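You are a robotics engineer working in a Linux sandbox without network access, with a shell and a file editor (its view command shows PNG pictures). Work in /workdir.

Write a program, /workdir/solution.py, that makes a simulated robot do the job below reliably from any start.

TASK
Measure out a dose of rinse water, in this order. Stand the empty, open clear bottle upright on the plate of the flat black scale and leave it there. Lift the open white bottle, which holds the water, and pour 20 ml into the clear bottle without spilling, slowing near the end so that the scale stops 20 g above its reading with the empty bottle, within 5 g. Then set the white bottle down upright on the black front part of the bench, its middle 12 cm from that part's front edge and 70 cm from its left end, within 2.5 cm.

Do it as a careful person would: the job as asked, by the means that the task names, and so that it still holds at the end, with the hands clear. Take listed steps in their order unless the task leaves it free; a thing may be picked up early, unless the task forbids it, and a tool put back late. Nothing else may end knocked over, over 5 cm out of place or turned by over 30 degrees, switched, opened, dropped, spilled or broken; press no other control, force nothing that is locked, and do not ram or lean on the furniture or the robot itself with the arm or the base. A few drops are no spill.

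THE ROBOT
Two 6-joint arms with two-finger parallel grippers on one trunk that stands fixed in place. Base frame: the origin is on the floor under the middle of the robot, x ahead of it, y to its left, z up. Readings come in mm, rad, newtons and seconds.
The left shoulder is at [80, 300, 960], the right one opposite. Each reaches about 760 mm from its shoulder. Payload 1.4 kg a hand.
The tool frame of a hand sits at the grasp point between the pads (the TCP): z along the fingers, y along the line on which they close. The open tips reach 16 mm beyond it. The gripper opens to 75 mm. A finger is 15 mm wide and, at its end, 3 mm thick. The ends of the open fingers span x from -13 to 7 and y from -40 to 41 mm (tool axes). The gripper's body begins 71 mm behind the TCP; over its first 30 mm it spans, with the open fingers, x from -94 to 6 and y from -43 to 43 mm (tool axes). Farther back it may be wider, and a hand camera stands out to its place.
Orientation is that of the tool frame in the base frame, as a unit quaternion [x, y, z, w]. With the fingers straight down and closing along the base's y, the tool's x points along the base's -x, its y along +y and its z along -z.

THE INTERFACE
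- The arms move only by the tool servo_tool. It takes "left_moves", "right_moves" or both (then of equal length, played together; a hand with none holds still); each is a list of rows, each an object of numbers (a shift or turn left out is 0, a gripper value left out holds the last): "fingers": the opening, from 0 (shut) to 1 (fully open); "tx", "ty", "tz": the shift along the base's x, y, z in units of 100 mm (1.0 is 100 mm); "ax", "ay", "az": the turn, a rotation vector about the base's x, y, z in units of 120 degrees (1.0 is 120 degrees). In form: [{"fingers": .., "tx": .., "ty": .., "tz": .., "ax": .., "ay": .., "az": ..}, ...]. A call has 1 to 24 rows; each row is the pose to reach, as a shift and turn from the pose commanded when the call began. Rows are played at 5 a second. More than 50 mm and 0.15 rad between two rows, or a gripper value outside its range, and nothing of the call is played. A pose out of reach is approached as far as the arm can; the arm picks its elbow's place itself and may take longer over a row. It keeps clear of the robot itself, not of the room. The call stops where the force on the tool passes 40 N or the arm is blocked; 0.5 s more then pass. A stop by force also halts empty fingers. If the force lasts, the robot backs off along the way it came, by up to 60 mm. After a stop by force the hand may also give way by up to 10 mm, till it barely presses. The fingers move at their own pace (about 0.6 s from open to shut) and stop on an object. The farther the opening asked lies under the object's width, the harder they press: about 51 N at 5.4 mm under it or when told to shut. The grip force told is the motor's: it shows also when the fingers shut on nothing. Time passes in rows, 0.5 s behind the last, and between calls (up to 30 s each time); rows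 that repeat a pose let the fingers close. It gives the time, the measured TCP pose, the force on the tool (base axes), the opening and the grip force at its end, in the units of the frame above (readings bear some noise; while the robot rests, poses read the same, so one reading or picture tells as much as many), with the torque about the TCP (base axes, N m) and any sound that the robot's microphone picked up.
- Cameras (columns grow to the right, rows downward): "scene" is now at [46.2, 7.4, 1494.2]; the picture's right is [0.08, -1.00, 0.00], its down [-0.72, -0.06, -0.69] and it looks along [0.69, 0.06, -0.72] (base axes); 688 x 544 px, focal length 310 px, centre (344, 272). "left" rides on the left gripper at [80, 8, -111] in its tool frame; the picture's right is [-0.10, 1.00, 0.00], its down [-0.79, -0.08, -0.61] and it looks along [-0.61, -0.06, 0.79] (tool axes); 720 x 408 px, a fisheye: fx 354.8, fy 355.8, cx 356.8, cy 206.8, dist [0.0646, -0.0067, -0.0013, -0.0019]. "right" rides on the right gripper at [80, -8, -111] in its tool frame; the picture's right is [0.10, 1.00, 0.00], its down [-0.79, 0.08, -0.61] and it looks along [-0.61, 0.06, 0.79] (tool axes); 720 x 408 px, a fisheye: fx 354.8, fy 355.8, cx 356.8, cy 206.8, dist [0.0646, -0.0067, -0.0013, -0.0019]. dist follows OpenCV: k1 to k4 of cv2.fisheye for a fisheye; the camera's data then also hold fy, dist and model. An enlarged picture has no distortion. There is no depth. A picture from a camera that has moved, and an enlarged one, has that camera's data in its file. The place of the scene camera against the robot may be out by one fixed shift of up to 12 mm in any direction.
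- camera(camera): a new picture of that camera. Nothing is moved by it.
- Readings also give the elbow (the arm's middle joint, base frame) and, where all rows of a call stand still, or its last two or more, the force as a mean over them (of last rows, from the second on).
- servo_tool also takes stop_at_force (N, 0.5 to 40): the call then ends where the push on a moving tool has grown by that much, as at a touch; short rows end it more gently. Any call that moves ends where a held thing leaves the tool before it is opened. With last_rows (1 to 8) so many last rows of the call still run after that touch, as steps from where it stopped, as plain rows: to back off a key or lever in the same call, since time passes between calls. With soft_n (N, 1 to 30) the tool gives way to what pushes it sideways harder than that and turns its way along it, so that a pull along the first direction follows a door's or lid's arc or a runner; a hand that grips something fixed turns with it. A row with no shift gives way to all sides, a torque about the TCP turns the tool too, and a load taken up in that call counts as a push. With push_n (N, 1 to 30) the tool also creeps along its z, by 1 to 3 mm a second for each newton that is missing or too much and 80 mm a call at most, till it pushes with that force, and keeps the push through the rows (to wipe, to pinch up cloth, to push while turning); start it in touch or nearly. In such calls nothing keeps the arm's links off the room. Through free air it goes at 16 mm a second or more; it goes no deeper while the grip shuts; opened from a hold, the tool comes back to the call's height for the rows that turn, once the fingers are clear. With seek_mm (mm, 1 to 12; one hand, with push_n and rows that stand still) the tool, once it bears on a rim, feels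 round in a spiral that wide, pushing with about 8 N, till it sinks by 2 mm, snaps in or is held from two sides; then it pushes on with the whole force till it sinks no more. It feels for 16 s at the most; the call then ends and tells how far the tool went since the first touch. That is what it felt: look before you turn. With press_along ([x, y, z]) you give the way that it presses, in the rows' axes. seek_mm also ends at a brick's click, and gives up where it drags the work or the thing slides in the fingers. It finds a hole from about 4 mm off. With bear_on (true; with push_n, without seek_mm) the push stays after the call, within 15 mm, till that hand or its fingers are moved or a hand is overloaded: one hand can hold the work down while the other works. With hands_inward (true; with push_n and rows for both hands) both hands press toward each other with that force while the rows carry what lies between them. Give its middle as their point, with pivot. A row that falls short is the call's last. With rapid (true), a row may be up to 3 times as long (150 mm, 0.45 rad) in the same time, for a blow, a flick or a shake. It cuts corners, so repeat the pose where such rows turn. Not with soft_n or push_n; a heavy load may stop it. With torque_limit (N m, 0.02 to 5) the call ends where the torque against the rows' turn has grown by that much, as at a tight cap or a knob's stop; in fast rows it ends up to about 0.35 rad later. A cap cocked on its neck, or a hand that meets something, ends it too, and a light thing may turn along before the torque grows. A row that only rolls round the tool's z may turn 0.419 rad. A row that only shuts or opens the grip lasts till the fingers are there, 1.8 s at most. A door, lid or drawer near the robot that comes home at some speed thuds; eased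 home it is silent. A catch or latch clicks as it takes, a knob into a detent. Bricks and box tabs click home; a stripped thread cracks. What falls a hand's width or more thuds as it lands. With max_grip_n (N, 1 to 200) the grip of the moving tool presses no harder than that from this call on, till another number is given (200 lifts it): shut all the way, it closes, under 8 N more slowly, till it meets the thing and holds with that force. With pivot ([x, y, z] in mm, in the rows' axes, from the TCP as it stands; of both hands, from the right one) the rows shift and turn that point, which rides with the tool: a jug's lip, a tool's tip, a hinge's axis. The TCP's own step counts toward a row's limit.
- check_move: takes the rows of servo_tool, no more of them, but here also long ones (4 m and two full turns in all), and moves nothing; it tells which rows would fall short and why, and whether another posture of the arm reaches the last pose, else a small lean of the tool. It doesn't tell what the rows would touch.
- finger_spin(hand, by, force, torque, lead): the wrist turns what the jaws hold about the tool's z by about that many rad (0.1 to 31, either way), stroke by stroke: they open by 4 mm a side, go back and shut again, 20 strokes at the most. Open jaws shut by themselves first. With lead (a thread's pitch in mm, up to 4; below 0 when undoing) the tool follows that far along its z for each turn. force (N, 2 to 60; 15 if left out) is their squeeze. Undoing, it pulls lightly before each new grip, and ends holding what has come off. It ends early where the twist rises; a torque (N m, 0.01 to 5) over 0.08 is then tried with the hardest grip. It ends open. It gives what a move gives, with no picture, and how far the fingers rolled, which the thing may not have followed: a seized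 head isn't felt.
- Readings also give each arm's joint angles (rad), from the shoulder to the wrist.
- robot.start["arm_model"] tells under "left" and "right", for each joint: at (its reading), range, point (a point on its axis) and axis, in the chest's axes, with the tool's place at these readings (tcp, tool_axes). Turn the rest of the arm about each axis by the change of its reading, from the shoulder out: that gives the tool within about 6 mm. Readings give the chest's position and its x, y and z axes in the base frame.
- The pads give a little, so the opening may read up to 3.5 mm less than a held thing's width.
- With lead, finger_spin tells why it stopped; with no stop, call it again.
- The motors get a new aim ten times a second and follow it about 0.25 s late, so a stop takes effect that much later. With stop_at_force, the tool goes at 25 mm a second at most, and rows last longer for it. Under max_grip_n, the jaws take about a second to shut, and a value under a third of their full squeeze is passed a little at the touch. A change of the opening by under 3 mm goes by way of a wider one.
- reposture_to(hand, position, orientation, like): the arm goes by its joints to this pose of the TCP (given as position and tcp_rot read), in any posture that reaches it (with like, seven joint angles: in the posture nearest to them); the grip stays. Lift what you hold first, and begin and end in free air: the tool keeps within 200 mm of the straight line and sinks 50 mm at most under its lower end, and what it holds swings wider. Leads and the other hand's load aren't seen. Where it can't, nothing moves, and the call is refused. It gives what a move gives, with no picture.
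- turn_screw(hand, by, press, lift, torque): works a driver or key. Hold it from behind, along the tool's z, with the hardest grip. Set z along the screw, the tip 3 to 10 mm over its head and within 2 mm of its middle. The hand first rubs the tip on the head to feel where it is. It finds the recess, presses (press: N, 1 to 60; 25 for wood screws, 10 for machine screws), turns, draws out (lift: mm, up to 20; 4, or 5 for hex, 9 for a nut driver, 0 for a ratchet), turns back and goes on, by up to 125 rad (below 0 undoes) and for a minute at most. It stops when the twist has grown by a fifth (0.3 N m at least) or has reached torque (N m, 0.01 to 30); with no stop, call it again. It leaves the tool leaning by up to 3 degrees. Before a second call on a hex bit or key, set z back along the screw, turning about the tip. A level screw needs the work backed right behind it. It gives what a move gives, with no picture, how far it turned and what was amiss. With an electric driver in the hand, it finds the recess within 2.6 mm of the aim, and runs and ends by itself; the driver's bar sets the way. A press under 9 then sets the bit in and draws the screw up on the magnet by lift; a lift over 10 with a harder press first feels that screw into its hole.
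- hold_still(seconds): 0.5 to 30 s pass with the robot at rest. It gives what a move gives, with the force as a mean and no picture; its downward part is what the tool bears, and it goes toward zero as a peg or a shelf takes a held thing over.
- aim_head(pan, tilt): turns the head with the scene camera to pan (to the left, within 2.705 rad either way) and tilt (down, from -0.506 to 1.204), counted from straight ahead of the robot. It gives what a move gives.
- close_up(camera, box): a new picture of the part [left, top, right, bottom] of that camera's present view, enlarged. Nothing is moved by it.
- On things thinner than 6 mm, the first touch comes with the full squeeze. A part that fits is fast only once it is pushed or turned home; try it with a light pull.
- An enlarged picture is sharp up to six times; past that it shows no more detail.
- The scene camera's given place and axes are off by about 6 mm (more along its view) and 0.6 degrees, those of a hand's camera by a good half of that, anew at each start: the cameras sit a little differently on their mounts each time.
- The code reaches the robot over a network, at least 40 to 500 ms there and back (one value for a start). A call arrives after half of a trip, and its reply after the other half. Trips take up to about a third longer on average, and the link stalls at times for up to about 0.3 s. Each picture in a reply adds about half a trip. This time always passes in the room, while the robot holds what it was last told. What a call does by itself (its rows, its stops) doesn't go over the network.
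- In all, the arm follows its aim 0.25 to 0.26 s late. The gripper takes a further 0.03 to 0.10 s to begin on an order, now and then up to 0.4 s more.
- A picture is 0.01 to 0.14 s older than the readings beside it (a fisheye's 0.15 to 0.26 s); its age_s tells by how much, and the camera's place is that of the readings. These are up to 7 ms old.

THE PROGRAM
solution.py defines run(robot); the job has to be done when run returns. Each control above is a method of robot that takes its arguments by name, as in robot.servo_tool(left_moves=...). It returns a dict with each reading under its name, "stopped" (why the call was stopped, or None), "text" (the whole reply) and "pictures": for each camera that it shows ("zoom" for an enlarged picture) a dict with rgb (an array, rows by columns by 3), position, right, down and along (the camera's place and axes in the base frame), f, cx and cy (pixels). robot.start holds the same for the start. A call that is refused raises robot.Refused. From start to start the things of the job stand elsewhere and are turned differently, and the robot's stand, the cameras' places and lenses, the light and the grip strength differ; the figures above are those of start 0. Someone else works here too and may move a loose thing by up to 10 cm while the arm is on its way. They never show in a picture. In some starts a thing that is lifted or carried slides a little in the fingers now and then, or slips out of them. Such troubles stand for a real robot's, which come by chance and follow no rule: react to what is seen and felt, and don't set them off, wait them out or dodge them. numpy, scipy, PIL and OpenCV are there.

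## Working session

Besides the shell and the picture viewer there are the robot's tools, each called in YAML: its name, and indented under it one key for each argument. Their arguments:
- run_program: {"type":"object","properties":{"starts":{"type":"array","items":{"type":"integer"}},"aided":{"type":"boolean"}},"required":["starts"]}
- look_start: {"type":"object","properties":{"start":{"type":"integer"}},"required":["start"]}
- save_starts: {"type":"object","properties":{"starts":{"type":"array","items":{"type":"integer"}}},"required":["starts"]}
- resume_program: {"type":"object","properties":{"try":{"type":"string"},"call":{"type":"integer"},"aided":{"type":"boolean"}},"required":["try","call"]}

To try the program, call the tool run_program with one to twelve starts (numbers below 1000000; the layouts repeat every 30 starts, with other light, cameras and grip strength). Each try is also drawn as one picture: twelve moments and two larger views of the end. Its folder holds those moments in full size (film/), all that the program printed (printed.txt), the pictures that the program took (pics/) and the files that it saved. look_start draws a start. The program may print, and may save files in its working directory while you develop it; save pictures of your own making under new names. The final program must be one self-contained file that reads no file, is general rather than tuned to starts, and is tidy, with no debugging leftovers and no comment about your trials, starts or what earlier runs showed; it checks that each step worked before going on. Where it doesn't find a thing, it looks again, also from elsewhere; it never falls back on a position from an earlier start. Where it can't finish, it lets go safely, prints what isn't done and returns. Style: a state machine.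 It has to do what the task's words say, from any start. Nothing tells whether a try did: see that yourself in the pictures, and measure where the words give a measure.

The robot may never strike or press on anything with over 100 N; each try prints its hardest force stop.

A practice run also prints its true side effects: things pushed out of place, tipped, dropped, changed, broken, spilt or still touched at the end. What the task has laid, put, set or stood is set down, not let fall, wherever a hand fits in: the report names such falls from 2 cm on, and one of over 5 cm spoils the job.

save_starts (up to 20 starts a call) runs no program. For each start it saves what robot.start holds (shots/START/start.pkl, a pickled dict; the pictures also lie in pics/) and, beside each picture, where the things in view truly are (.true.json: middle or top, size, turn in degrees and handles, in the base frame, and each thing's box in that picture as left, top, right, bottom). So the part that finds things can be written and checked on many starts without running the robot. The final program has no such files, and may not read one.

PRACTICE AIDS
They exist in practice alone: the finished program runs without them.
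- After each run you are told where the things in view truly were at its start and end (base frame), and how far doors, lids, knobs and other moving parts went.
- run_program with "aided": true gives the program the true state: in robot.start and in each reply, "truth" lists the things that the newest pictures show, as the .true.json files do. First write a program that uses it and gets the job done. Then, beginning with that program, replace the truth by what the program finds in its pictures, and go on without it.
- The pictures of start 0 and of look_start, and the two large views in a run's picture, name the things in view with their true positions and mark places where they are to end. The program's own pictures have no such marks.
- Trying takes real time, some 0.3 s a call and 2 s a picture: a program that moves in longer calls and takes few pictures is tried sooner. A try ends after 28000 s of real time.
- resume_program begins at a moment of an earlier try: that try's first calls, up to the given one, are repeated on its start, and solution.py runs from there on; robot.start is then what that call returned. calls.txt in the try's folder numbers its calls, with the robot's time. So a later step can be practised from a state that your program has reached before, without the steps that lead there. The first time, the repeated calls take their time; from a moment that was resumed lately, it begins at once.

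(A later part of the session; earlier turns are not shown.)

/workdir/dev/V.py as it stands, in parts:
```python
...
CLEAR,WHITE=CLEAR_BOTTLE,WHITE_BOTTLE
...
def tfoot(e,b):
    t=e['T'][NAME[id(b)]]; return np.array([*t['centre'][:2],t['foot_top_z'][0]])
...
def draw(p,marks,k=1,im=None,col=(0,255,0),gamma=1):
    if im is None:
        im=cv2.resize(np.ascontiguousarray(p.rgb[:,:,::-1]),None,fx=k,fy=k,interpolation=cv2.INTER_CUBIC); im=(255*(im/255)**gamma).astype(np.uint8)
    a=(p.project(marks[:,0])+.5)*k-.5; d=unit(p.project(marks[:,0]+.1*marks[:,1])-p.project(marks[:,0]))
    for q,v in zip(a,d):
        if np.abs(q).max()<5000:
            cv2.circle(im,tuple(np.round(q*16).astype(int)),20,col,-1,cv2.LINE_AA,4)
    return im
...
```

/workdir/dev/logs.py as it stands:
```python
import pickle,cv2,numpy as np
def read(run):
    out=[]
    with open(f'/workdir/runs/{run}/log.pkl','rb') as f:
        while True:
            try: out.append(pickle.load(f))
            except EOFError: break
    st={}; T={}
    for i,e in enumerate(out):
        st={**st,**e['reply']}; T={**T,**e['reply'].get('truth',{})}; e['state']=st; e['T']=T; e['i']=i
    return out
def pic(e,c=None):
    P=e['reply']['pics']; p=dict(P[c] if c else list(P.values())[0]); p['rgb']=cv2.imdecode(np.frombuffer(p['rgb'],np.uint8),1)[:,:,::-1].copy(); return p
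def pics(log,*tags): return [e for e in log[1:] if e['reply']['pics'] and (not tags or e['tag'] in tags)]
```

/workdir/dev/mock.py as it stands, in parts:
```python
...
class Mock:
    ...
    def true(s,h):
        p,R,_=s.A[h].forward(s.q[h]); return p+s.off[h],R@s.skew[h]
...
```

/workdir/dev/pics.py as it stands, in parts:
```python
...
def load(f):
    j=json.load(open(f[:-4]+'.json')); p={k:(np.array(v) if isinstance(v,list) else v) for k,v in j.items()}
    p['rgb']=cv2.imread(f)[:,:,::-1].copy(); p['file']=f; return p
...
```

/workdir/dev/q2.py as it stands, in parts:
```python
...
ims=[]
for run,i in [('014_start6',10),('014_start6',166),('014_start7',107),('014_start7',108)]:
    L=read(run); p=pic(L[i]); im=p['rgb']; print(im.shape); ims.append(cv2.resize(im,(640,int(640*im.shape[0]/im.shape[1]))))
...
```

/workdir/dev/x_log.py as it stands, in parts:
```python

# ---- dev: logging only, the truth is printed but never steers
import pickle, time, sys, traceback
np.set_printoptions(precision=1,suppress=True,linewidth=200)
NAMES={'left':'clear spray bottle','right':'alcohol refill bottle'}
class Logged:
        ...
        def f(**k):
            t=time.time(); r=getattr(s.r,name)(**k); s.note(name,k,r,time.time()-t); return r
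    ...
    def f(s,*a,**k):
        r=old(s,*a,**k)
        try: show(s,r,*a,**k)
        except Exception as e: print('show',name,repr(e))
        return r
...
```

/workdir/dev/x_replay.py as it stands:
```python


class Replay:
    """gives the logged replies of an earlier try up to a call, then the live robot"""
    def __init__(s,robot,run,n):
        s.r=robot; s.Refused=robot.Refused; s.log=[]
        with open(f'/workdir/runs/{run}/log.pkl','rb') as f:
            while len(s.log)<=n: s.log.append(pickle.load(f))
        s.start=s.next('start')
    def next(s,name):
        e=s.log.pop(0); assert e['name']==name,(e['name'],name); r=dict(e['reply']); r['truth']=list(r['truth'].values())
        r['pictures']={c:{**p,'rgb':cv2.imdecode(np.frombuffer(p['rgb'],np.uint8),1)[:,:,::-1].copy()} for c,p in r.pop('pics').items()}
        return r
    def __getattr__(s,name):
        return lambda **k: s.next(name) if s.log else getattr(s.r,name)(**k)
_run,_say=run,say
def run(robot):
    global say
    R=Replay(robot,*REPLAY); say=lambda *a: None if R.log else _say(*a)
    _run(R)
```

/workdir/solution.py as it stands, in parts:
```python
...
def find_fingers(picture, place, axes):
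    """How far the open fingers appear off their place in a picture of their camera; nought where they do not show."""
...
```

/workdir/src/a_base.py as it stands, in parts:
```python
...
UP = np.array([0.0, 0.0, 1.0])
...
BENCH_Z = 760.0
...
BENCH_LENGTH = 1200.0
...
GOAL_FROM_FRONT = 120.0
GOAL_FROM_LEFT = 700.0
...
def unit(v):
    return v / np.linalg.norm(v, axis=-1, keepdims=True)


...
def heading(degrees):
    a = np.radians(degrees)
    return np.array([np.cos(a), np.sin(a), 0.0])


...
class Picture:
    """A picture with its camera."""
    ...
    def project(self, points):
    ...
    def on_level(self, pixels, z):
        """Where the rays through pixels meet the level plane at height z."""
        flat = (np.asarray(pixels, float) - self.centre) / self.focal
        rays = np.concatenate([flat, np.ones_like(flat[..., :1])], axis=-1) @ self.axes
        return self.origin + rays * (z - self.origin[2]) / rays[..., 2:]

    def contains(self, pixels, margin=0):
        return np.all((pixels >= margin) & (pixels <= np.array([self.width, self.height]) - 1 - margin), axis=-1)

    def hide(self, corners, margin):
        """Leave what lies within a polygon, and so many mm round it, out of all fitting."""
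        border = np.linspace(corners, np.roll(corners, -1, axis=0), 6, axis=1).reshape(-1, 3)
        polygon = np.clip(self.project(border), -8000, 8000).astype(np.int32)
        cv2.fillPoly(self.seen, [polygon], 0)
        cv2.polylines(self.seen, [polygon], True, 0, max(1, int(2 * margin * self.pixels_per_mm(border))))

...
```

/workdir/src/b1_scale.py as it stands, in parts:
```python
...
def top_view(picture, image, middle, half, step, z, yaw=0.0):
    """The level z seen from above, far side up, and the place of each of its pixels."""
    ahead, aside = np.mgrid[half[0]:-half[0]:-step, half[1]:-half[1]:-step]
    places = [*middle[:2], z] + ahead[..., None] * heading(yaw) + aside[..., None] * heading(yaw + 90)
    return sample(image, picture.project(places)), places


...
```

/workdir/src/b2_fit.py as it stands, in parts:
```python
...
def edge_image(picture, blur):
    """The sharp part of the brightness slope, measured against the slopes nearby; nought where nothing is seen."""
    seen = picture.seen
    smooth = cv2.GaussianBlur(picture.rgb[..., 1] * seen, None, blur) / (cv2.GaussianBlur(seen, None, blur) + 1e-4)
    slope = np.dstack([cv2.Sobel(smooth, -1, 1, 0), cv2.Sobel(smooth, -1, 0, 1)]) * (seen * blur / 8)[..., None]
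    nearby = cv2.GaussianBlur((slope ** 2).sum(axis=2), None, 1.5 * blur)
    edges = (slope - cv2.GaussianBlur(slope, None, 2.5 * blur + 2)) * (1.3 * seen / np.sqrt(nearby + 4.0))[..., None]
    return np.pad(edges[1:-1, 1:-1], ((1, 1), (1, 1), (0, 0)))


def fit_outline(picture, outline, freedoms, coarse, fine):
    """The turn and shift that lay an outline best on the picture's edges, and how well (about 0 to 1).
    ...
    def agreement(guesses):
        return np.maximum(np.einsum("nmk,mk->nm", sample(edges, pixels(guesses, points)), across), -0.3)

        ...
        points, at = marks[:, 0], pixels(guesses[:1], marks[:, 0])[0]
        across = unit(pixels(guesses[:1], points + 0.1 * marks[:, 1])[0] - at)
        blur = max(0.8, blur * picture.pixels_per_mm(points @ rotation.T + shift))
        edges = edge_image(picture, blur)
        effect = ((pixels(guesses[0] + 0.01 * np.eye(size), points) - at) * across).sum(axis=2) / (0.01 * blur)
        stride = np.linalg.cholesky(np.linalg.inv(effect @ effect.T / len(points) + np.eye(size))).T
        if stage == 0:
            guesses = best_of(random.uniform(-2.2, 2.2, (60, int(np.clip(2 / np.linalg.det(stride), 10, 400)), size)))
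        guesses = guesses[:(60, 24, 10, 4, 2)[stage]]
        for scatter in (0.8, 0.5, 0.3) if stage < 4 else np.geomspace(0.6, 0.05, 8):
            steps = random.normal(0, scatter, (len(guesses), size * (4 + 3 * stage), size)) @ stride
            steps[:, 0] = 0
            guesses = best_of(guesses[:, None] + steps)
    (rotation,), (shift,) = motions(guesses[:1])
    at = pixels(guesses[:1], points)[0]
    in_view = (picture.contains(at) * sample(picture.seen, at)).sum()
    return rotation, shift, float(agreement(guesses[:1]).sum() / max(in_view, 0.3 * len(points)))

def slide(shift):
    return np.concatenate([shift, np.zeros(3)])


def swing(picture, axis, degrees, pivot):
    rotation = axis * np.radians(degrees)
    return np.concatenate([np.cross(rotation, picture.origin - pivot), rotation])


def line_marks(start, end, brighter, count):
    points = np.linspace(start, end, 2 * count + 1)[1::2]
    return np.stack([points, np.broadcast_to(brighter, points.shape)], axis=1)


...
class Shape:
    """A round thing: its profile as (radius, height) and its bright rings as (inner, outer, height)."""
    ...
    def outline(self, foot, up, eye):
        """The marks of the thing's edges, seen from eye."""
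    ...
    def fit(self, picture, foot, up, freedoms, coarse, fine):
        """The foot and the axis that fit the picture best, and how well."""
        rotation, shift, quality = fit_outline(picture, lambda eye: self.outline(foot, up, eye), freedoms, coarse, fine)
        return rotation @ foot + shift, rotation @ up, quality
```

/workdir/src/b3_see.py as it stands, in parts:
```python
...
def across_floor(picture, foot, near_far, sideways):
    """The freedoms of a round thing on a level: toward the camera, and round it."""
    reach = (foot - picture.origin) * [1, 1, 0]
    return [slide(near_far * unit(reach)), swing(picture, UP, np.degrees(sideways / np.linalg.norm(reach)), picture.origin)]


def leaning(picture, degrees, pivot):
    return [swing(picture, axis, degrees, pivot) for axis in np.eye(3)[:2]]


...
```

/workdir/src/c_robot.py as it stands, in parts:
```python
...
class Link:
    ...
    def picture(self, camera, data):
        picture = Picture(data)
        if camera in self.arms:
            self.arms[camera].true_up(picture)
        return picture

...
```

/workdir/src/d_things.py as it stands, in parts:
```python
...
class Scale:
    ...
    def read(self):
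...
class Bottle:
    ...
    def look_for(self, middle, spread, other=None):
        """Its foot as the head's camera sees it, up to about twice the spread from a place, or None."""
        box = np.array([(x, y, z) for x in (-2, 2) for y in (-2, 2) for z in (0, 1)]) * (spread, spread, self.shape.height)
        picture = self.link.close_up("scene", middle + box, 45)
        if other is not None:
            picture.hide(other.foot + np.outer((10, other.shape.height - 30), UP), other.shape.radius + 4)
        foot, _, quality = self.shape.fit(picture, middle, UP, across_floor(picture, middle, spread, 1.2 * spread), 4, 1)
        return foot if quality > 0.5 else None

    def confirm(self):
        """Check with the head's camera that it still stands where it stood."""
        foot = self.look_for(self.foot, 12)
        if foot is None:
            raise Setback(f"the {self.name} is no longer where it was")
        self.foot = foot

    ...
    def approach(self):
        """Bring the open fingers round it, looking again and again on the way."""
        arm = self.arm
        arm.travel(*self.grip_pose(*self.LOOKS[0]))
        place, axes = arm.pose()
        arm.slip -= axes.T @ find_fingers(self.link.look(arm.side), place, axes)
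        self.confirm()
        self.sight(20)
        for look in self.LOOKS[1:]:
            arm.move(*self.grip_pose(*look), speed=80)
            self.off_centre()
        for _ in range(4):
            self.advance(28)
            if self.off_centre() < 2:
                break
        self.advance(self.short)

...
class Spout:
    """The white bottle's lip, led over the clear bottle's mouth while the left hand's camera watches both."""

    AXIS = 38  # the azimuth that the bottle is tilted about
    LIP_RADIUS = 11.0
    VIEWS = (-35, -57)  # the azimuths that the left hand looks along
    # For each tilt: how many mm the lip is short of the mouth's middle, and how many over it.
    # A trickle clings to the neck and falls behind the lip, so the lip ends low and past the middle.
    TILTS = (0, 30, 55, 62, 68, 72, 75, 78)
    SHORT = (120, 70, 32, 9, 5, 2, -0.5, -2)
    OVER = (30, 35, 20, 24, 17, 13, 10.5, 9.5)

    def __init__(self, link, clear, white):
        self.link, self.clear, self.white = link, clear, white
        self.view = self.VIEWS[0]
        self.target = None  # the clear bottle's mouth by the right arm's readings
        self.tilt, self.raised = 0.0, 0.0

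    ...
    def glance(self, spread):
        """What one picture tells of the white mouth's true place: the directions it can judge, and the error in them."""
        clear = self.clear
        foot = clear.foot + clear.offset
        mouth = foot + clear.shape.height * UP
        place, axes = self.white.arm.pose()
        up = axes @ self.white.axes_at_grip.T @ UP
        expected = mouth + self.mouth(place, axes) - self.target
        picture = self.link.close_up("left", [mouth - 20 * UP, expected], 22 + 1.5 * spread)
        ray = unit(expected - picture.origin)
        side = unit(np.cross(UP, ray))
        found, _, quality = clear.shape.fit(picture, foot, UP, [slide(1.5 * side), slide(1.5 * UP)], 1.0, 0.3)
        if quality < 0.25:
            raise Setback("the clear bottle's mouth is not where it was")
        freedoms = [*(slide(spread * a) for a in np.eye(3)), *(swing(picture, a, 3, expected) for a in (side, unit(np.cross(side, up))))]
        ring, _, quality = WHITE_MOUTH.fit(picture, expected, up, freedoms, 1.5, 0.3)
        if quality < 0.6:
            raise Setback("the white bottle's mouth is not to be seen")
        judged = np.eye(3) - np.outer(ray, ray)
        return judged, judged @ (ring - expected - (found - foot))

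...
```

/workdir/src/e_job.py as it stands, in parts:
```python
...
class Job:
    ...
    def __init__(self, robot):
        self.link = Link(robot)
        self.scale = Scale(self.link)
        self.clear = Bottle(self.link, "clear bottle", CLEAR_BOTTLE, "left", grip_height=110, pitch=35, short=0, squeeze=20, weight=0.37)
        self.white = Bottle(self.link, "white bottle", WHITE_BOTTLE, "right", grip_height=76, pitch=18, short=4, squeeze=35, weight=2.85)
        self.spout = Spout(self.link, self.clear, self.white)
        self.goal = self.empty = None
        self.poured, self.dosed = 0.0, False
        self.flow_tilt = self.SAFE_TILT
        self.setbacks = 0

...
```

View /workdir/v/a.png

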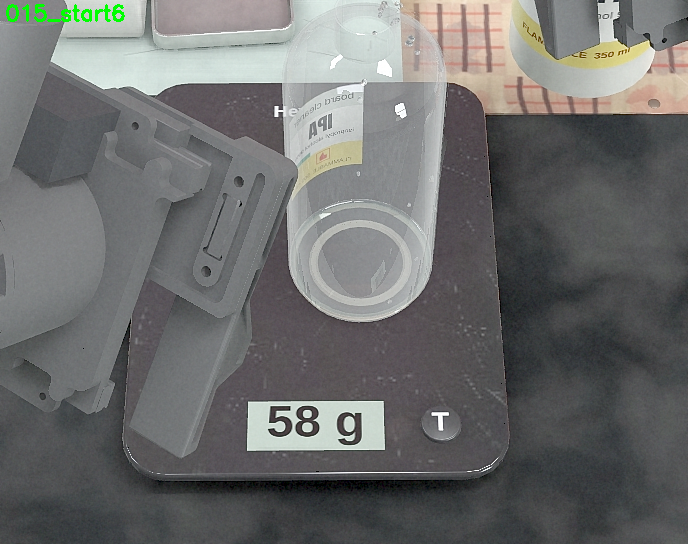

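```bash
cd /workdir && sed -i 's/SHORT = (120, 70, 32, 9, 5, 2, -0.5, -2)/SHORT = (120, 70, 32, 9, 5, 2.5, 0.5, -0.5)/' src/d_things.py && cat > dev/q7.py <<'E'
from V import *
import V
L=read('014_start7'); e=L[107]
p=Picture(pic(e)); t=tfoot(e,WHITE); print(t)
middle=np.array([519.2+80+.15,60.7-15+.8-180,760])
src=open('/workdir/src/b2_fit.py').read().replace("        guesses = guesses[:(60, 24","        print(stage,blur,len(points),guesses[:5]*[85,102],agreement(guesses[:5]).mean(axis=1)*100, 'true rank',np.argmin(np.linalg.norm(guesses-G,axis=1)),np.linalg.norm(guesses-G,axis=1).min()*85, agreement(G[None]).mean())\n        guesses = guesses[:(60, 24")
exec(src,V.__dict__); 
V.G=np.array([34/85,-5/102])
S=V.Shape(WHITE.profile,[])
print(S.fit(p,middle,UP,across_floor(p,middle,85,102),4,1))
E
python dev/q7.py 2>&1 | tr -d '\n' | sed 's/  */ /g' | fold -w 220
```

```text
[ 634. -140. 760.]0 4.561534268184933 57 [[ 4.4 178.7] [ 5.6 178.1] [ 11.9 179.5] [ 11.1 178.2] [ 3.3 178.9]] [99.7 99. 98.8 97.7 97.1] true rank 25 2.4907796920958147 0.420480297585432261 3.203285551512945 170 [[ 8.1 17
9.2] [ 7.8 179.4] [ 7.8 179.3] [ 8.2 179.4] [ 7.6 179.5]] [103.3 102.7 102.7 103.1 102. ] true rank 40 4.098839002048935 0.26430749441264482 2.2645857476806768 170 [[ 8.3 179.2] [ 8.3 179.2] [ 8.2 179.1] [ 8.1 179.1] [ 8
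.9 179.2]] [101.4 101.2 101.1 100.5 102.5] true rank 22 146.48092827869246 0.101261433762102453 1.600349538740414 170 [[ 9.1 179.1] [ 9. 179.2] [ 9.1 179.1] [ 8.9 179.2] [ 9. 179.2]] [97.9 97.6 97.8 97.3 97.4] true rank 
8 155.325614235734 -0.0488095659728340354 1.1313898936133464 170 [[ 9.4 179.1] [ 9.4 179.1] [ 9.5 179.2] [ 9.6 179.2]] [90.3 90.3 90.2 90.2] true rank 1 155.4011438839739 -0.11145461258695588(array([622.9, 45.1, 760. ]),
 array([0., 0., 1.]), 0.9044560090773122)
```

```bash
cd /workdir && sed -i 's/^S=V.Shape/p.hide(np.array([606.4,43.6,778])+np.outer((10,150),UP),37.2); cv2.imwrite("v\/a.png",(p.rgb[:,:,::-1]*(.4+.6*p.seen[...,None])).astype(np.uint8))\nS=V.Shape/; s/V.G=.*/V.G=np.array([37\/85,-8\/102])/' dev/q7.py && python dev/q7.py 2>&1 | tr -d '\n' | sed 's/  */ /g' | fold -w 220
```

```text
[ 634. -140. 760.]0 4.561534268184933 57 [[170.3 48.1] [177.1 50. ] [169.7 49.3] [168.2 47.3] [181. 49.8]] [82.4 82.4 80.7 74.9 72.6] true rank 11 0.8065458036579323 0.66538839091451911 2.822134390416451 170 [[173.6 48.9
] [173.7 49. ] [173.5 48.6] [173.3 48.9] [173.7 49.2]] [74.9 74.4 75.6 74.8 73.5] true rank 31 0.7549719136462946 0.83684442474290682 1.9949644244021718 168 [[173.7 48.3] [173.8 48.4] [173.9 48.4] [173.7 48.4] [173.7 48.
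4]] [58.7 59.6 59.3 59.1 59.1] true rank 19 143.91786261364297 0.90265994349611983 1.4124915190781324 170 [[172.2 48.9] [172.4 48.8] [172.3 49. ] [172.5 48.9] [172.6 48.9]] [53.5 53.3 53.5 53.3 53.4] true rank 9 142.8465
4911163767 0.89215577893518994 0.9989128799553897 170 [[172. 49. ] [171.7 49. ] [171.8 48.9] [172.2 49. ]] [45.5 45.1 44.9 45.5] true rank 1 142.85227493268974 0.8294513066009094(array([ 780.1, -111.1, 760. ]), array([0.
, 0., 1.]), 0.4595082647509841)
```

View /workdir/v/a.png

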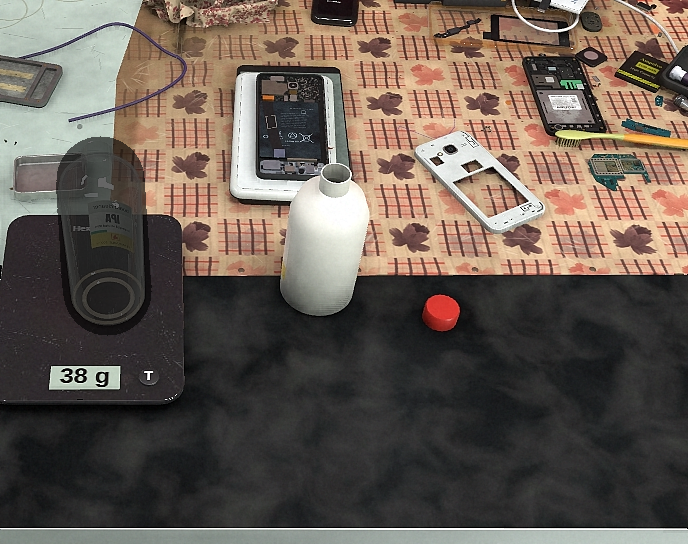

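```bash
cd /workdir && cp src/b2_fit.py /tmp/b2_old.py && python - <<'E'
s=open('/workdir/src/b2_fit.py').read()
s=s.replace("""        guesses = guesses[:(60, 24, 10, 4, 2)[stage]]
""","""        alike = np.linalg.norm((guesses[:, None] - guesses) @ np.linalg.inv(stride), axis=2) < 1.0
        guesses = guesses[~np.triu(alike, 1).any(axis=0)][:(60, 24, 10, 4, 2)[stage]]
""")
open('/workdir/src/b2_fit.py','w').write(s)
E
cat > dev/q8.py <<'E'
from V import *
import V,glob
runs=sys.argv[1:]
for run in runs:
    L=read(run); n=0
    for e in L:
        if e['tag']!='look_for' or not e['reply']['pics'] or 'search' not in e['stack']: continue
        p=Picture(pic(e))
        # the middle of the box
        for b in (WHITE,CLEAR):
            t=tfoot(e,b); px=p.project(t+60*UP)
            if not p.contains(px,70): continue
            middle=p.on_level(np.array([344,300.]),t[2])
            if np.abs(t-middle).max()>150: continue
            o=CLEAR if b is WHITE else WHITE
            p.seen[:]=1; p.hide(tfoot(e,o)+np.outer((10,o.height-30),UP),o.radius+14)
            out=[]
            for size in (0,15):
                fr=across_floor(p,middle,85,102)+([slide(size*unit(middle-p.origin))] if size else [])
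                t0=time.time(); f,_,q=b.fit(p,middle,UP,fr,4,1); dz=f[2]-t[2]; f=p.on_level(p.project(f),t[2])
                out.append(f'{q:.2f} {f[:2]-t[:2]} dz {dz:.0f} {time.time()-t0:.1f}s')
            print(run,e['i'],'W' if b is WHITE else 'C',' | '.join(out))
E
python dev/q8.py 011_start2 011_start4 014_start5 014_start6 014_start7 014_start9
```

```text
011_start2 10 W 0.76 [ 12.2 -13. ] dz 0 0.7s | 0.92 [ 11.4 -12.8] dz 8 0.6s
011_start2 11 C 0.86 [10.5 -6.3] dz 0 0.8s | 0.96 [11.  -6.1] dz 20 0.8s
011_start2 190 W 0.95 [  8.7 -13.4] dz 0 0.6s | 1.13 [  8.1 -13.1] dz 8 0.5s
011_start2 191 C 0.78 [ 10.9 -10.3] dz 0 0.6s | 1.08 [ 11.3 -10.2] dz 15 0.8s
011_start2 195 W 0.92 [  8.1 -12.2] dz -0 0.5s | 1.10 [  7.5 -11.9] dz 9 0.6s
011_start2 196 C 0.78 [10.9 -9.2] dz 0 0.5s | 1.06 [11.4 -9.2] dz 15 0.6s
011_start4 10 W 0.75 [ 15.5 -15.5] dz 0 0.4s | 0.80 [ 15.2 -15.4] dz 5 0.4s
011_start4 11 C 0.85 [ 14.2 -11. ] dz 0 0.6s | 0.84 [ 14.7 -11. ] dz 11 0.7s
011_start4 163 W 1.03 [ 13.7 -14.3] dz 0 0.4s | 1.13 [ 13.2 -14. ] dz 6 0.4s
011_start4 164 C 0.95 [ 15.6 -12.2] dz 0 0.5s | 1.09 [ 15.8 -12.1] dz 10 0.6s
011_start4 168 W 0.99 [ 14.4 -13.9] dz 0 0.4s | 1.12 [ 13.9 -13.7] dz 7 0.4s
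011_start4 169 C 0.88 [ 17.2 -11.7] dz 0 0.5s | 1.07 [ 17.2 -11.6] dz 14 0.5s
014_start5 10 W 0.94 [13.5 -8.4] dz 0 0.5s | 1.01 [13.1 -8.3] dz 5 0.4s
014_start5 11 C 0.98 [ 8.2 -5.5] dz 0 0.6s | 1.04 [ 8.4 -5.4] dz 10 0.5s
014_start5 177 C 0.90 [10.6 -6.5] dz 0 0.6s | 0.96 [10.9 -6.5] dz 10 0.8s
014_start5 178 W 1.02 [ 13.7 -10.2] dz 0 0.4s | 1.14 [13.2 -9.9] dz 7 0.4s
014_start6 10 W 0.80 [-28.5 -67.9] dz -0 0.5s | 1.03 [19.  -7.1] dz 16 0.4s
014_start6 11 C 0.77 [15.5  3.2] dz 0 0.6s | 1.12 [15.7  3.8] dz 22 0.5s
014_start6 165 C 0.70 [16.9 -1.8] dz 0 0.6s | 1.13 [18.2 -1.3] dz 28 0.8s
014_start6 166 W 0.67 [-25.9 -69.9] dz -0 0.4s | 1.17 [17.  -8.3] dz 16 0.4s
014_start7 9 W 0.77 [  0.3 -10.1] dz 0 0.4s | 0.77 [  0.2 -10. ] dz 1 0.4s
014_start7 10 C 0.94 [ -2.6 -11. ] dz -0 0.6s | 0.98 [ -2.5 -10.9] dz -5 0.6s
014_start7 72 C 1.10 [-1.6 -9.4] dz 0 0.6s | 1.10 [-1.6 -9.4] dz 1 0.6s
014_start7 73 W 0.81 [  0.3 -10.7] dz 0 0.4s | 0.81 [  0.3 -10.7] dz 1 0.4s
014_start7 106 C 1.10 [-1.6 -9.4] dz 0 0.6s | 1.11 [-1.6 -9.5] dz 0 0.7s
014_start7 107 W 0.85 [ -0.5 -10.5] dz 0 0.4s | 0.85 [ -0.4 -10.5] dz -0 0.4s
014_start7 239 C 1.05 [-1.1 -9.3] dz 0 0.6s | 1.10 [-0.9 -9.2] dz 6 0.6s
014_start7 240 W 1.00 [  0.6 -10.4] dz 0 0.4s | 1.03 [  0.4 -10.3] dz 4 0.4s
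014_start9 10 W 0.85 [ 5.2 10.8] dz 0 0.4s | 0.88 [ 5.2 10.8] dz 4 0.4s
014_start9 11 C 0.90 [ 9.1 15.5] dz 0 0.6s | 0.96 [ 9.4 15.3] dz 13 0.5s
014_start9 181 C 0.85 [ 7.8 12.6] dz 0 0.6s | 0.92 [ 8.5 12.2] dz 21 0.6s
014_start9 182 W 0.94 [ 5.1 10.1] dz 0 0.5s | 0.97 [ 5.  10.2] dz 4 0.4s
```

```bash
cd /workdir && cat > dev/q9.py <<'E'
from V import *
L=read('014_start6'); e=L[10]; p=Picture(pic(e)); b=WHITE; t=tfoot(e,b)
middle=p.on_level(np.array([344,300.]),t[2])
f,_,q=b.fit(p,middle,UP,across_floor(p,middle,85,102),4,1); print(f,q)
im=draw(p,b.outline(f,UP,p.origin),k=2)
E_=edge_image(p,1.3); v=np.clip(128+100*E_[...,0],0,255).astype(np.uint8)
v=cv2.resize(cv2.cvtColor(v,cv2.COLOR_GRAY2BGR),None,fx=2,fy=2)
cv2.imwrite('v/a.png',np.hstack([im[250:850,400:1050],v[250:850,400:1050]]))
E
python dev/q9.py
```

```text
[ 490.5 -266.9  760. ] 0.8019427628504281
```

View /workdir/v/a.png

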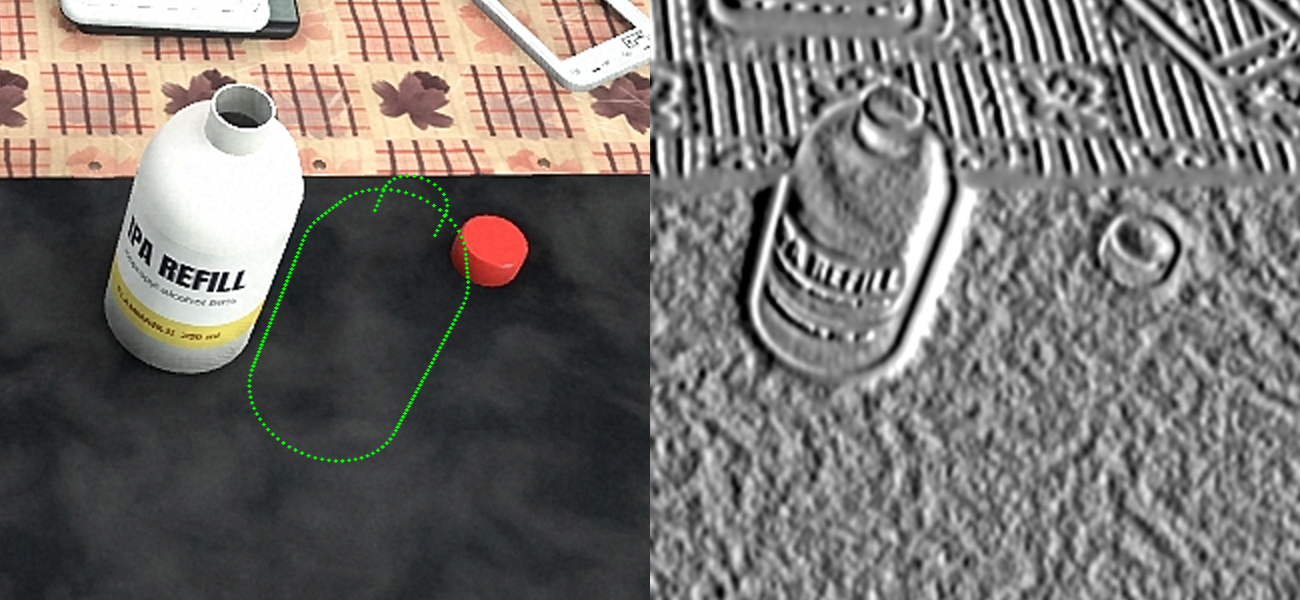

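```bash
cd /workdir && ls runs/014_start6 | head; python - <<'E'
s=open('/workdir/src/b2_fit.py').read()
old=s[s.index("    nearby = cv2.GaussianBlur((slope ** 2)"):s.index("    return np.pad(edges[1:-1")]
new='''    power, broad = (slope ** 2).sum(axis=2), cv2.GaussianBlur(slope, None, 2.5 * blur + 2)
    sharp = np.clip(1 - (slope * broad).sum(axis=2) / (power + 1e-3), 0, 1)
    edges = slope * (1.3 * sharp * seen / np.sqrt(cv2.GaussianBlur(power, None, 1.5 * blur) + 4.0))[..., None]
'''
open('/workdir/src/b2_fit.py','w').write(s.replace(old,new))
E
cat > dev/rec.py <<'E'
"""replay a logged try with given sources, and store the inputs and results of all fits"""
import sys,pickle,io,contextlib,os
os.chdir('/tmp')
run=sys.argv[1]; src=open(sys.argv[2]).read()
G={}; exec(src.split('# ---- dev')[0],G)
exec('import pickle\n'+open('/workdir/dev/x_replay.py').read().split('_run,_say')[0],G)
n=0
with open(f'/workdir/runs/{run}/log.pkl','rb') as f:
    while True:
        try: pickle.load(f); n+=1
        except EOFError: break
class Dead:
    class Refused(Exception): pass
R=G['Replay'](Dead,run,n-1)
out=[]; old=G['Shape'].fit
def fit(s,p,foot,up,fr,c,f):
    r=old(s,p,foot,up,fr,c,f); name=[k for k in('CLEAR_BOTTLE','WHITE_BOTTLE','WHITE_MOUTH') if G[k] is s][0]
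    out.append(dict(i=n-1-len(R.log),who=sys._getframe(1).f_code.co_name,shape=name,origin=p.origin,axes=p.axes,seen=G['np'].packbits(p.seen>0),args=(foot,up,fr,c,f),r=r)); return r
G['Shape'].fit=fit
of=G['find_fingers']
def ff(p,place,axes):
    r=of(p,place,axes); out.append(dict(i=n-1-len(R.log),who='fingers',origin=p.origin,axes=p.axes,args=(place,axes),r=r)); return r
G['find_fingers']=ff
try: G['run'](R)
except Exception as e: print('ended',repr(e),len(R.log))
pickle.dump(out,open(f'/workdir/runs/{run}/fits.pkl','wb')); print(run,len(out))
E
cat src/a_base.py src/b1_scale.py /tmp/b2_old.py src/b3_see.py src/c_robot.py src/d_things.py src/e_job.py | sed 's/SHORT = (120, 70, 32, 9, 5, 2.5, 0.5, -0.5)/SHORT = (120, 70, 32, 9, 5, 2, -0.5, -2)/' > dev/sol014.py
(for s in 5 6; do python dev/rec.py 014_start$s /workdir/dev/sol014.py; done) & (for s in 7 9; do python dev/rec.py 014_start$s /workdir/dev/sol014.py; done); wait
```

```text
calls.txt
film
film.png
log.pkl
pics
printed.txt
solution.py
ended AssertionError(('camera', 'servo_tool')) 148
014_start5 8
ended AssertionError(('camera', 'servo_tool')) 209
014_start7 9
ended AssertionError(('camera', 'servo_tool')) 136
014_start6 8
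ended AssertionError(('camera', 'servo_tool')) 152
014_start9 8
```

```bash
cd /workdir && python - <<'E'
s=open('dev/rec.py').read()
s=s.replace("out=[]; old=","""_next=R.next
def nxt(name):
    while R.log[0]['tag']=='_td': R.log.pop(0)
    return _next(name)
R.next=nxt
out=[]; old=""")
open('dev/rec.py','w').write(s)
E
(for s in 5 6; do python dev/rec.py 014_start$s /workdir/runs/014_start$s/solution.py; done) & (for s in 7 9; do python dev/rec.py 014_start$s /workdir/runs/014_start$s/solution.py; done); wait
cat > dev/refit.py <<'E'
from V import *
import V,collections
res=collections.defaultdict(list)
for run in sys.argv[1:]:
    L=read(run)
    for f in pickle.load(open(f'/workdir/runs/{run}/fits.pkl','rb')):
        p=Picture(pic(L[f['i']])); p.origin,p.axes=f['origin'],f['axes']
        if f['who']=='fingers':
            r=find_fingers(p,*f['args']); print(run,'fingers',f['r'],r); continue
        p.seen=np.unpackbits(f['seen'])[:p.seen.size].reshape(p.seen.shape).astype(np.float32)
        S=getattr(V,f['shape']); r=S.fit(p,*f['args']); o=f['r']
        h={'CLEAR_BOTTLE':110,'WHITE_BOTTLE':76,'WHITE_MOUTH':0}[f['shape']]
        if f['who']=='glance' and h: h=180
        d=r[0]+h*r[1]-o[0]-h*o[1]
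        if f['who']=='glance': ray=unit(r[0]+h*r[1]-p.origin); d=d-ray*(d@ray)
        res[f['who'],f['shape']].append((o[2],r[2],np.linalg.norm(d),np.degrees(np.linalg.norm(r[1]-o[1]))))
        if np.linalg.norm(d)>1.5: print(run,f['i'],f['who'],f['shape'],'%.2f %.2f'%(o[2],r[2]),d)
np.set_printoptions(precision=2)
for k,v in res.items():
    v=np.array(v); print(k,len(v),'q old',np.percentile(v[:,0],[0,50,100]),'new',np.percentile(v[:,1],[0,50,100]),'d',np.percentile(v[:,2],[50,90,100]),'deg',np.percentile(v[:,3],[50,100]))
E
python dev/refit.py 014_start5 014_start6 & python dev/refit.py 014_start7 014_start9 > /tmp/o2; wait; cat /tmp/o2
```

```text
Poured 20 g; the white bottle stands 4 mm from its goal.
014_start5 66
FETCH_WHITE: the right arm was stopped: stopped in row 4 (right hand): the held thing left the tool; the commanded pose is now the measured one
FETCH_WHITE: the right arm was stopped: stopped in row 4 (right hand): the held thing left the tool; the commanded pose is now the measured one
Poured 20 g; the white bottle stands 3 mm from its goal.
014_start7 81
Poured 21 g; the white bottle stands 5 mm from its goal.
014_start6 59
Poured 21 g; the white bottle stands 2 mm from its goal.
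014_start9 68
014_start5 fingers [-0.2 -3.8  2.8] [-0.1 -3.8  2.7]
014_start5 fingers [-5.5  0.6  1.7] [-5.2  0.7  1.5]
014_start6 fingers [-2.   0.   2.5] [-2.  -0.   2.5]
014_start6 fingers [-2.8  1.6  3.3] [-2.5  1.7  3.1]
('look_for', 'WHITE_BOTTLE') 6 q old [0.54 0.76 1.02] new [0.58 0.76 1.  ] d [0.12 0.19 0.23] deg [0. 0.]
('look_for', 'CLEAR_BOTTLE') 8 q old [0.7  0.84 0.98] new [0.66 0.8  0.93] d [0.03 0.23 0.38] deg [0. 0.]
('sight', 'CLEAR_BOTTLE') 16 q old [0.94 1.   1.06] new [0.93 0.98 1.05] d [0.2  0.35 0.38] deg [0.09 0.25]
('sight', 'WHITE_BOTTLE') 9 q old [0.73 0.8  0.9 ] new [0.74 0.8  0.9 ] d [0.08 0.13 0.13] deg [0.09 0.24]
('glance', 'CLEAR_BOTTLE') 41 q old [0.58 0.63 0.74] new [0.58 0.63 0.74] d [0.01 0.02 0.03] deg [0. 0.]
('glance', 'WHITE_MOUTH') 41 q old [1.12 1.28 1.61] new [0.9  1.15 1.57] d [0.03 0.06 0.07] deg [0.56 1.86]
014_start7 fingers [-3.9  1.3  1.5] [-3.7  1.2  1.4]
014_start7 fingers [-1.1  0.5 -1. ] [-1.   0.5 -1.1]
014_start7 fingers [ 0.2  0.2 -0. ] [ 0.2  0.3 -0.1]
014_start7 107 look_for WHITE_BOTTLE 0.45 0.86 [-145.3  -39.5    0. ]
014_start7 fingers [1.1 0.2 0.2] [1.1 0.2 0.3]
014_start9 fingers [10.1 -2.2  1.2] [10.2 -2.2  1.2]
014_start9 fingers [-0.1  1.7 -1.8] [ 0.1  1.8 -1.8]
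('look_for', 'WHITE_BOTTLE') 11 q old [0.45 0.82 1.  ] new [0.74 0.83 0.98] d [  0.04   0.1  150.55] deg [0. 0.]
('look_for', 'CLEAR_BOTTLE') 10 q old [0.85 0.95 1.1 ] new [0.81 0.9  1.07] d [0.05 0.1  0.19] deg [0. 0.]
('sight', 'CLEAR_BOTTLE') 19 q old [0.91 1.   1.07] new [0.87 0.98 1.05] d [0.14 0.38 0.84] deg [0.04 0.14]
('sight', 'WHITE_BOTTLE') 17 q old [0.69 0.81 0.96] new [0.69 0.82 0.98] d [0.08 0.2  0.25] deg [0.11 0.29]
('glance', 'CLEAR_BOTTLE') 43 q old [0.6  0.63 0.75] new [0.6  0.63 0.76] d [0.01 0.02 0.03] deg [0. 0.]
('glance', 'WHITE_MOUTH') 43 q old [1.11 1.25 1.59] new [0.91 1.15 1.56] d [0.04 0.08 0.12] deg [0.71 1.91]
```

```bash
cd /workdir && python - <<'E'
s=open('src/d_things.py').read()
old=s[s.index("        foot, _, quality = self.shape.fit(picture, middle, UP, across_floor"):s.index("    def confirm")]
new='''        freedoms = [*across_floor(picture, middle, spread, 1.2 * spread), slide(15 * unit(middle - picture.origin))]
        foot, _, quality = self.shape.fit(picture, middle, UP, freedoms, 4, 1)
        return picture.on_level(picture.project(foot), middle[2]) if quality > 0.6 else None

'''
open('src/d_things.py','w').write(s.replace(old,new))
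E
cat > dev/q10.py <<'E'
from V import *
rng=np.random.default_rng(int(sys.argv[1]))
T={'W':[],'C':[]}; F={'W':[],'C':[]}
for run in sys.argv[2:]:
    L=read(run)
    for e in L:
        if e['tag']!='look_for' or not e['reply']['pics'] or 'search' not in e['stack']: continue
        p=Picture(pic(e))
        for b,n in ((WHITE,'W'),(CLEAR,'C')):
            t=tfoot(e,b); o=CLEAR if b is WHITE else WHITE
            middle=p.on_level(np.array([344,300.]),t[2])+[*rng.uniform(-20,20,2),0]
            fr=across_floor(p,middle,85,102)+[slide(15*unit(middle-p.origin))]
            p.seen[:]=1; p.hide(tfoot(e,o)+np.outer((10,o.height-30),UP),o.radius+16)
            if np.abs(t-middle).max()<150 and p.contains(p.project(t+60*UP),70):
                f,_,q=b.fit(p,middle,UP,fr,4,1); f=p.on_level(p.project(f),t[2]); T[n].append(round(q,2))
                if np.linalg.norm(f-t)>28: print('MISS',run,e['i'],n,q,f-t)
            p.hide(t+np.outer((10,b.height-30),UP),b.radius+16)
            f,_,q=b.fit(p,middle,UP,fr,4,1); F[n].append(round(q,2))
            if q>.5: print('false',run,e['i'],n,round(q,2),f-e['T']['repair bench']['top'])
for n in 'WC': print(n,'true',sorted(T[n])[:8],'false',sorted(F[n])[-8:])
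E
python dev/q10.py 1 011_start2 011_start4 014_start5 & python dev/q10.py 2 014_start6 014_start7 014_start9 > /tmp/o2; wait; cat /tmp/o2; ls shots | head -3; ls shots/0 shots/0/pics
```

```text
false 011_start2 196 W 0.58 [-28.7   3.6  10.9]
false 011_start4 168 W 0.6 [-27.8   1.    9.1]
W true [0.82, 0.94, 1.0, 1.1, 1.12, 1.12, 1.12, 1.13] false [0.42, 0.44, 0.44, 0.45, 0.46, 0.47, 0.58, 0.6]
C true [0.82, 0.91, 0.93, 1.0, 1.02, 1.04, 1.05, 1.05] false [0.37, 0.37, 0.38, 0.38, 0.38, 0.38, 0.39, 0.44]
false 014_start7 9 W 0.57 [-68.  -70.1   2.7]
false 014_start7 72 W 0.5 [-72.1 -69.9  10. ]
false 014_start7 73 W 0.53 [-71.  -70.    8.9]
false 014_start7 107 W 0.51 [-62.8 -70.8   2.7]
W true [0.79, 0.82, 0.86, 0.88, 0.96, 1.0, 1.02, 1.17] false [0.45, 0.48, 0.5, 0.5, 0.5, 0.51, 0.53, 0.57]
C true [0.87, 0.91, 0.92, 1.06, 1.07, 1.07, 1.07, 1.08] false [0.35, 0.36, 0.36, 0.37, 0.38, 0.38, 0.38, 0.39]
0
1
10
shots/0:
pics
start.pkl

shots/0/pics:
000_left.json
000_left.png
000_left.true.json
000_right.json
000_right.png
000_right.true.json
000_scene.json
000_scene.png
000_scene.true.json
```

```bash
cd /workdir && sed -i 's/middle\[2\]) if quality > 0.6 else None/middle[2]) if quality > 0.66 else None/' src/d_things.py && cat > dev/q11.py <<'E'
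from V import *
cases=[]
for run in ['011_start2','011_start4','014_start5','014_start6','014_start7','014_start9']:
    L=read(run); n=0
    for i,e in enumerate(L):
        if e['name']=='camera' and e['args']['camera']=='scene' and n<2:
            n+=1; cases.append((run,Picture(pic(e)),e['T']))
for s in range(30):
    d=pickle.load(open(f'/workdir/shots/{s}/start.pkl','rb')); T=json.load(open(f'/workdir/shots/{s}/pics/000_scene.true.json'))
    T=T if isinstance(T,list) else T.get('things',T)
    cases.append((s,Picture(d['pictures']['scene']),{t['name']:t for t in T}))
out=[]
for name,p,T in cases:
    if 'alcohol refill bottle' not in T: continue
    t=tfoot({'T':T},WHITE); f,_,q=WHITE.fit(p,t,UP,across_floor(p,t,12,12)+[slide(15*unit(t-p.origin))],4,1.5); f=p.on_level(p.project(f),t[2])
    if q<.6: continue
    out.append((name,p,np.array(T['repair bench']['top'])+[-330,-100,0]+f-t))
pickle.dump([(n,p.__dict__,g) for n,p,g in out],open('/tmp/goalcases.pkl','wb')); print(len(out))
E
python dev/q11.py; cat > dev/q12.py <<'E'
from V import *
C=[]
for n,d,g in pickle.load(open('/tmp/goalcases.pkl','rb')):
    p=Picture.__new__(Picture); p.__dict__.update(d); C.append((n,p,g))
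def goal(picture,lean,back,fine,yaw=3):
    middle, left, ahead = np.array([400.0, 0.0, BENCH_Z]), heading(90), heading(0)
    corner, other = middle + BENCH_LENGTH / 2 * left, middle - BENCH_LENGTH / 2 * left
    marks = [line_marks(corner, other, -ahead, 90), line_marks(corner, corner + 260 * ahead, left, 45), line_marks(other, other + 260 * ahead, -left, 45)]
    if back: marks+=[line_marks(corner+300*ahead,corner+300*ahead-400*left,ahead,30),line_marks(other+back*ahead,other+back*ahead+500*left,ahead,30)]
    marks=np.concatenate(marks)
    freedoms = [slide(70 * ahead), slide(90 * left), slide(8 * UP), swing(picture, UP, yaw, middle), *leaning(picture, lean, picture.origin)]
    rotation, shift, quality = fit_outline(picture, lambda eye: marks, freedoms, 12, fine)
    goal = rotation @ (corner + GOAL_FROM_FRONT * ahead - GOAL_FROM_LEFT * left) + shift
    return picture.on_level(picture.project(goal), BENCH_Z), quality
for a in eval(sys.argv[1]):
    R=np.array([[*(r[0]-g)[:2],r[1]] for n,p,g in C for r in [goal(p,*a)]]); d=np.linalg.norm(R[:,:2],axis=1)
    print(a,'std',R[:,:2].std(axis=0),'mean',R[:,:2].mean(axis=0),'worst',np.sort(d)[-5:],[C[i][0] for i in np.argsort(d)[-3:]],'minq %.2f'%R[:,2].min(), 'logs',R[:12,1])
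E
python dev/q12.py "[(.6,0,2),(1.5,0,2),(3,0,2)]" & python dev/q12.py "[(.6,0,2,.6),(1.5,0,2,1.)]" > /tmp/o2; wait; cat /tmp/o2
cat > dev/q13.py <<'E'
from V import *
L=read('014_start7'); e=[e for e in L if e['name']=='camera' and e['args']['camera']=='scene'][0]; p=Picture(pic(e)); top=np.array(e['T']['repair bench']['top'])
v,pl=top_view(p,p.rgb,top+[-200,-10,0],(300,700),1.0,760); cv2.imwrite('v/a.png',v[:,:,::-1])
g=v[...,1].astype(float)
for c in (150,300,400,800,900,1100,1250): col=g[:,c-10:c+10].mean(axis=1); d=np.diff(col); a=150+np.argmin(d[150:300]); b=480+np.argmax(d[480:]); print(c,b-a)
E
python dev/q13.py
```

```text
42
(0.6, 0, 2) std [ 2.4 11.7] mean [-1.6  6.8] worst [20.7 27.6 30.1 34.7 50.9] [6, 3, 27] minq 0.69 logs [ 1.2 -2.8 -2.6  0.2 -0.6  0.5  2.7 -0.1 -2.4 -2.2  7.8  8.4]
(1.5, 0, 2) std [ 2.9 34.9] mean [-1.8 14.2] worst [ 30.9  41.2  44.5  45.9 223.5] [27, 5, 3] minq 0.69 logs [-2.4  4.7  5.  -0.9 -0.4  3.1  4.8  5.8 -0.2  3.8  9.6  5.6]
(3, 0, 2) std [ 6.2 35.2] mean [-4.7 20.2] worst [ 41.5  43.8  67.   73.3 216.5] [27, 5, 3] minq 0.72 logs [ 5.9  4.4  3.3 -0.4  3.8  0.6  5.9  9.6  3.8  1.7  6.9  7.2]
(0.6, 0, 2, 0.6) std [ 2.5 11.7] mean [-1.6  6.8] worst [22.  29.8 30.  36.2 46.3] [6, 3, 27] minq 0.68 logs [-0.8  1.8 -0.9 -0.1 -1.1  1.8  0.9  1.7 -2.3 -2.9  7.9  7.8]
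(1.5, 0, 2, 1.0) std [ 3.3 37.4] mean [-2.  12.8] worst [ 21.7  36.8  50.2  63.5 236.2] [6, 27, 3] minq 0.72 logs [-1.1 -6.5  3.3 -0.9  2.   1.6  3.5  4.3  1.9 -1.4  8.1  7.3]
150 273
300 274
400 275
800 397
900 261
1100 259
1250 260
```

```bash
cd /workdir && sed -i 's/corner+300\*ahead/corner+274*ahead/g; s/^def goal/C=C[:12]\ndef goal/' dev/q12.py && python dev/q12.py "[(.6,260,2),(1.5,260,2),(1.,260,2),(.6,0,1)]"
```

```text
(0.6, 260, 2) std [1.2 2.5] mean [-0.4  2.6] worst [2.7 3.1 4.4 7.1 7.6] ['011_start2', '014_start9', '014_start9'] minq 1.15 logs [ 3.   2.3  2.7 -1.5  0.1  2.6  2.   2.6  2.   0.3  7.5  7.1]
(1.5, 260, 2) std [1.1 1.9] mean [-0.4  3.5] worst [4.2 4.9 5.7 5.8 7.5] ['014_start9', '011_start2', '011_start2'] minq 1.16 logs [6.9 5.8 2.5 2.7 1.2 2.4 3.  4.2 0.7 1.8 4.8 5.7]
(1.0, 260, 2) std [1.2 1.8] mean [-0.4  3. ] worst [3.4 4.9 5.4 5.4 6.4] ['011_start2', '014_start9', '011_start2'] minq 1.15 logs [4.4 6.3 1.4 1.  0.9 3.4 1.8 3.3 1.1 1.9 4.7 5.4]
(0.6, 0, 1) std [1.3 3.9] mean [-0.5  0.2] worst [3.4 3.5 3.8 7.8 9.4] ['011_start2', '014_start9', '014_start9'] minq 1.16 logs [-1.5  0.3 -0.9 -1.2 -2.3 -2.   0.6 -1.3 -3.4 -3.4  7.7  9.4]
```

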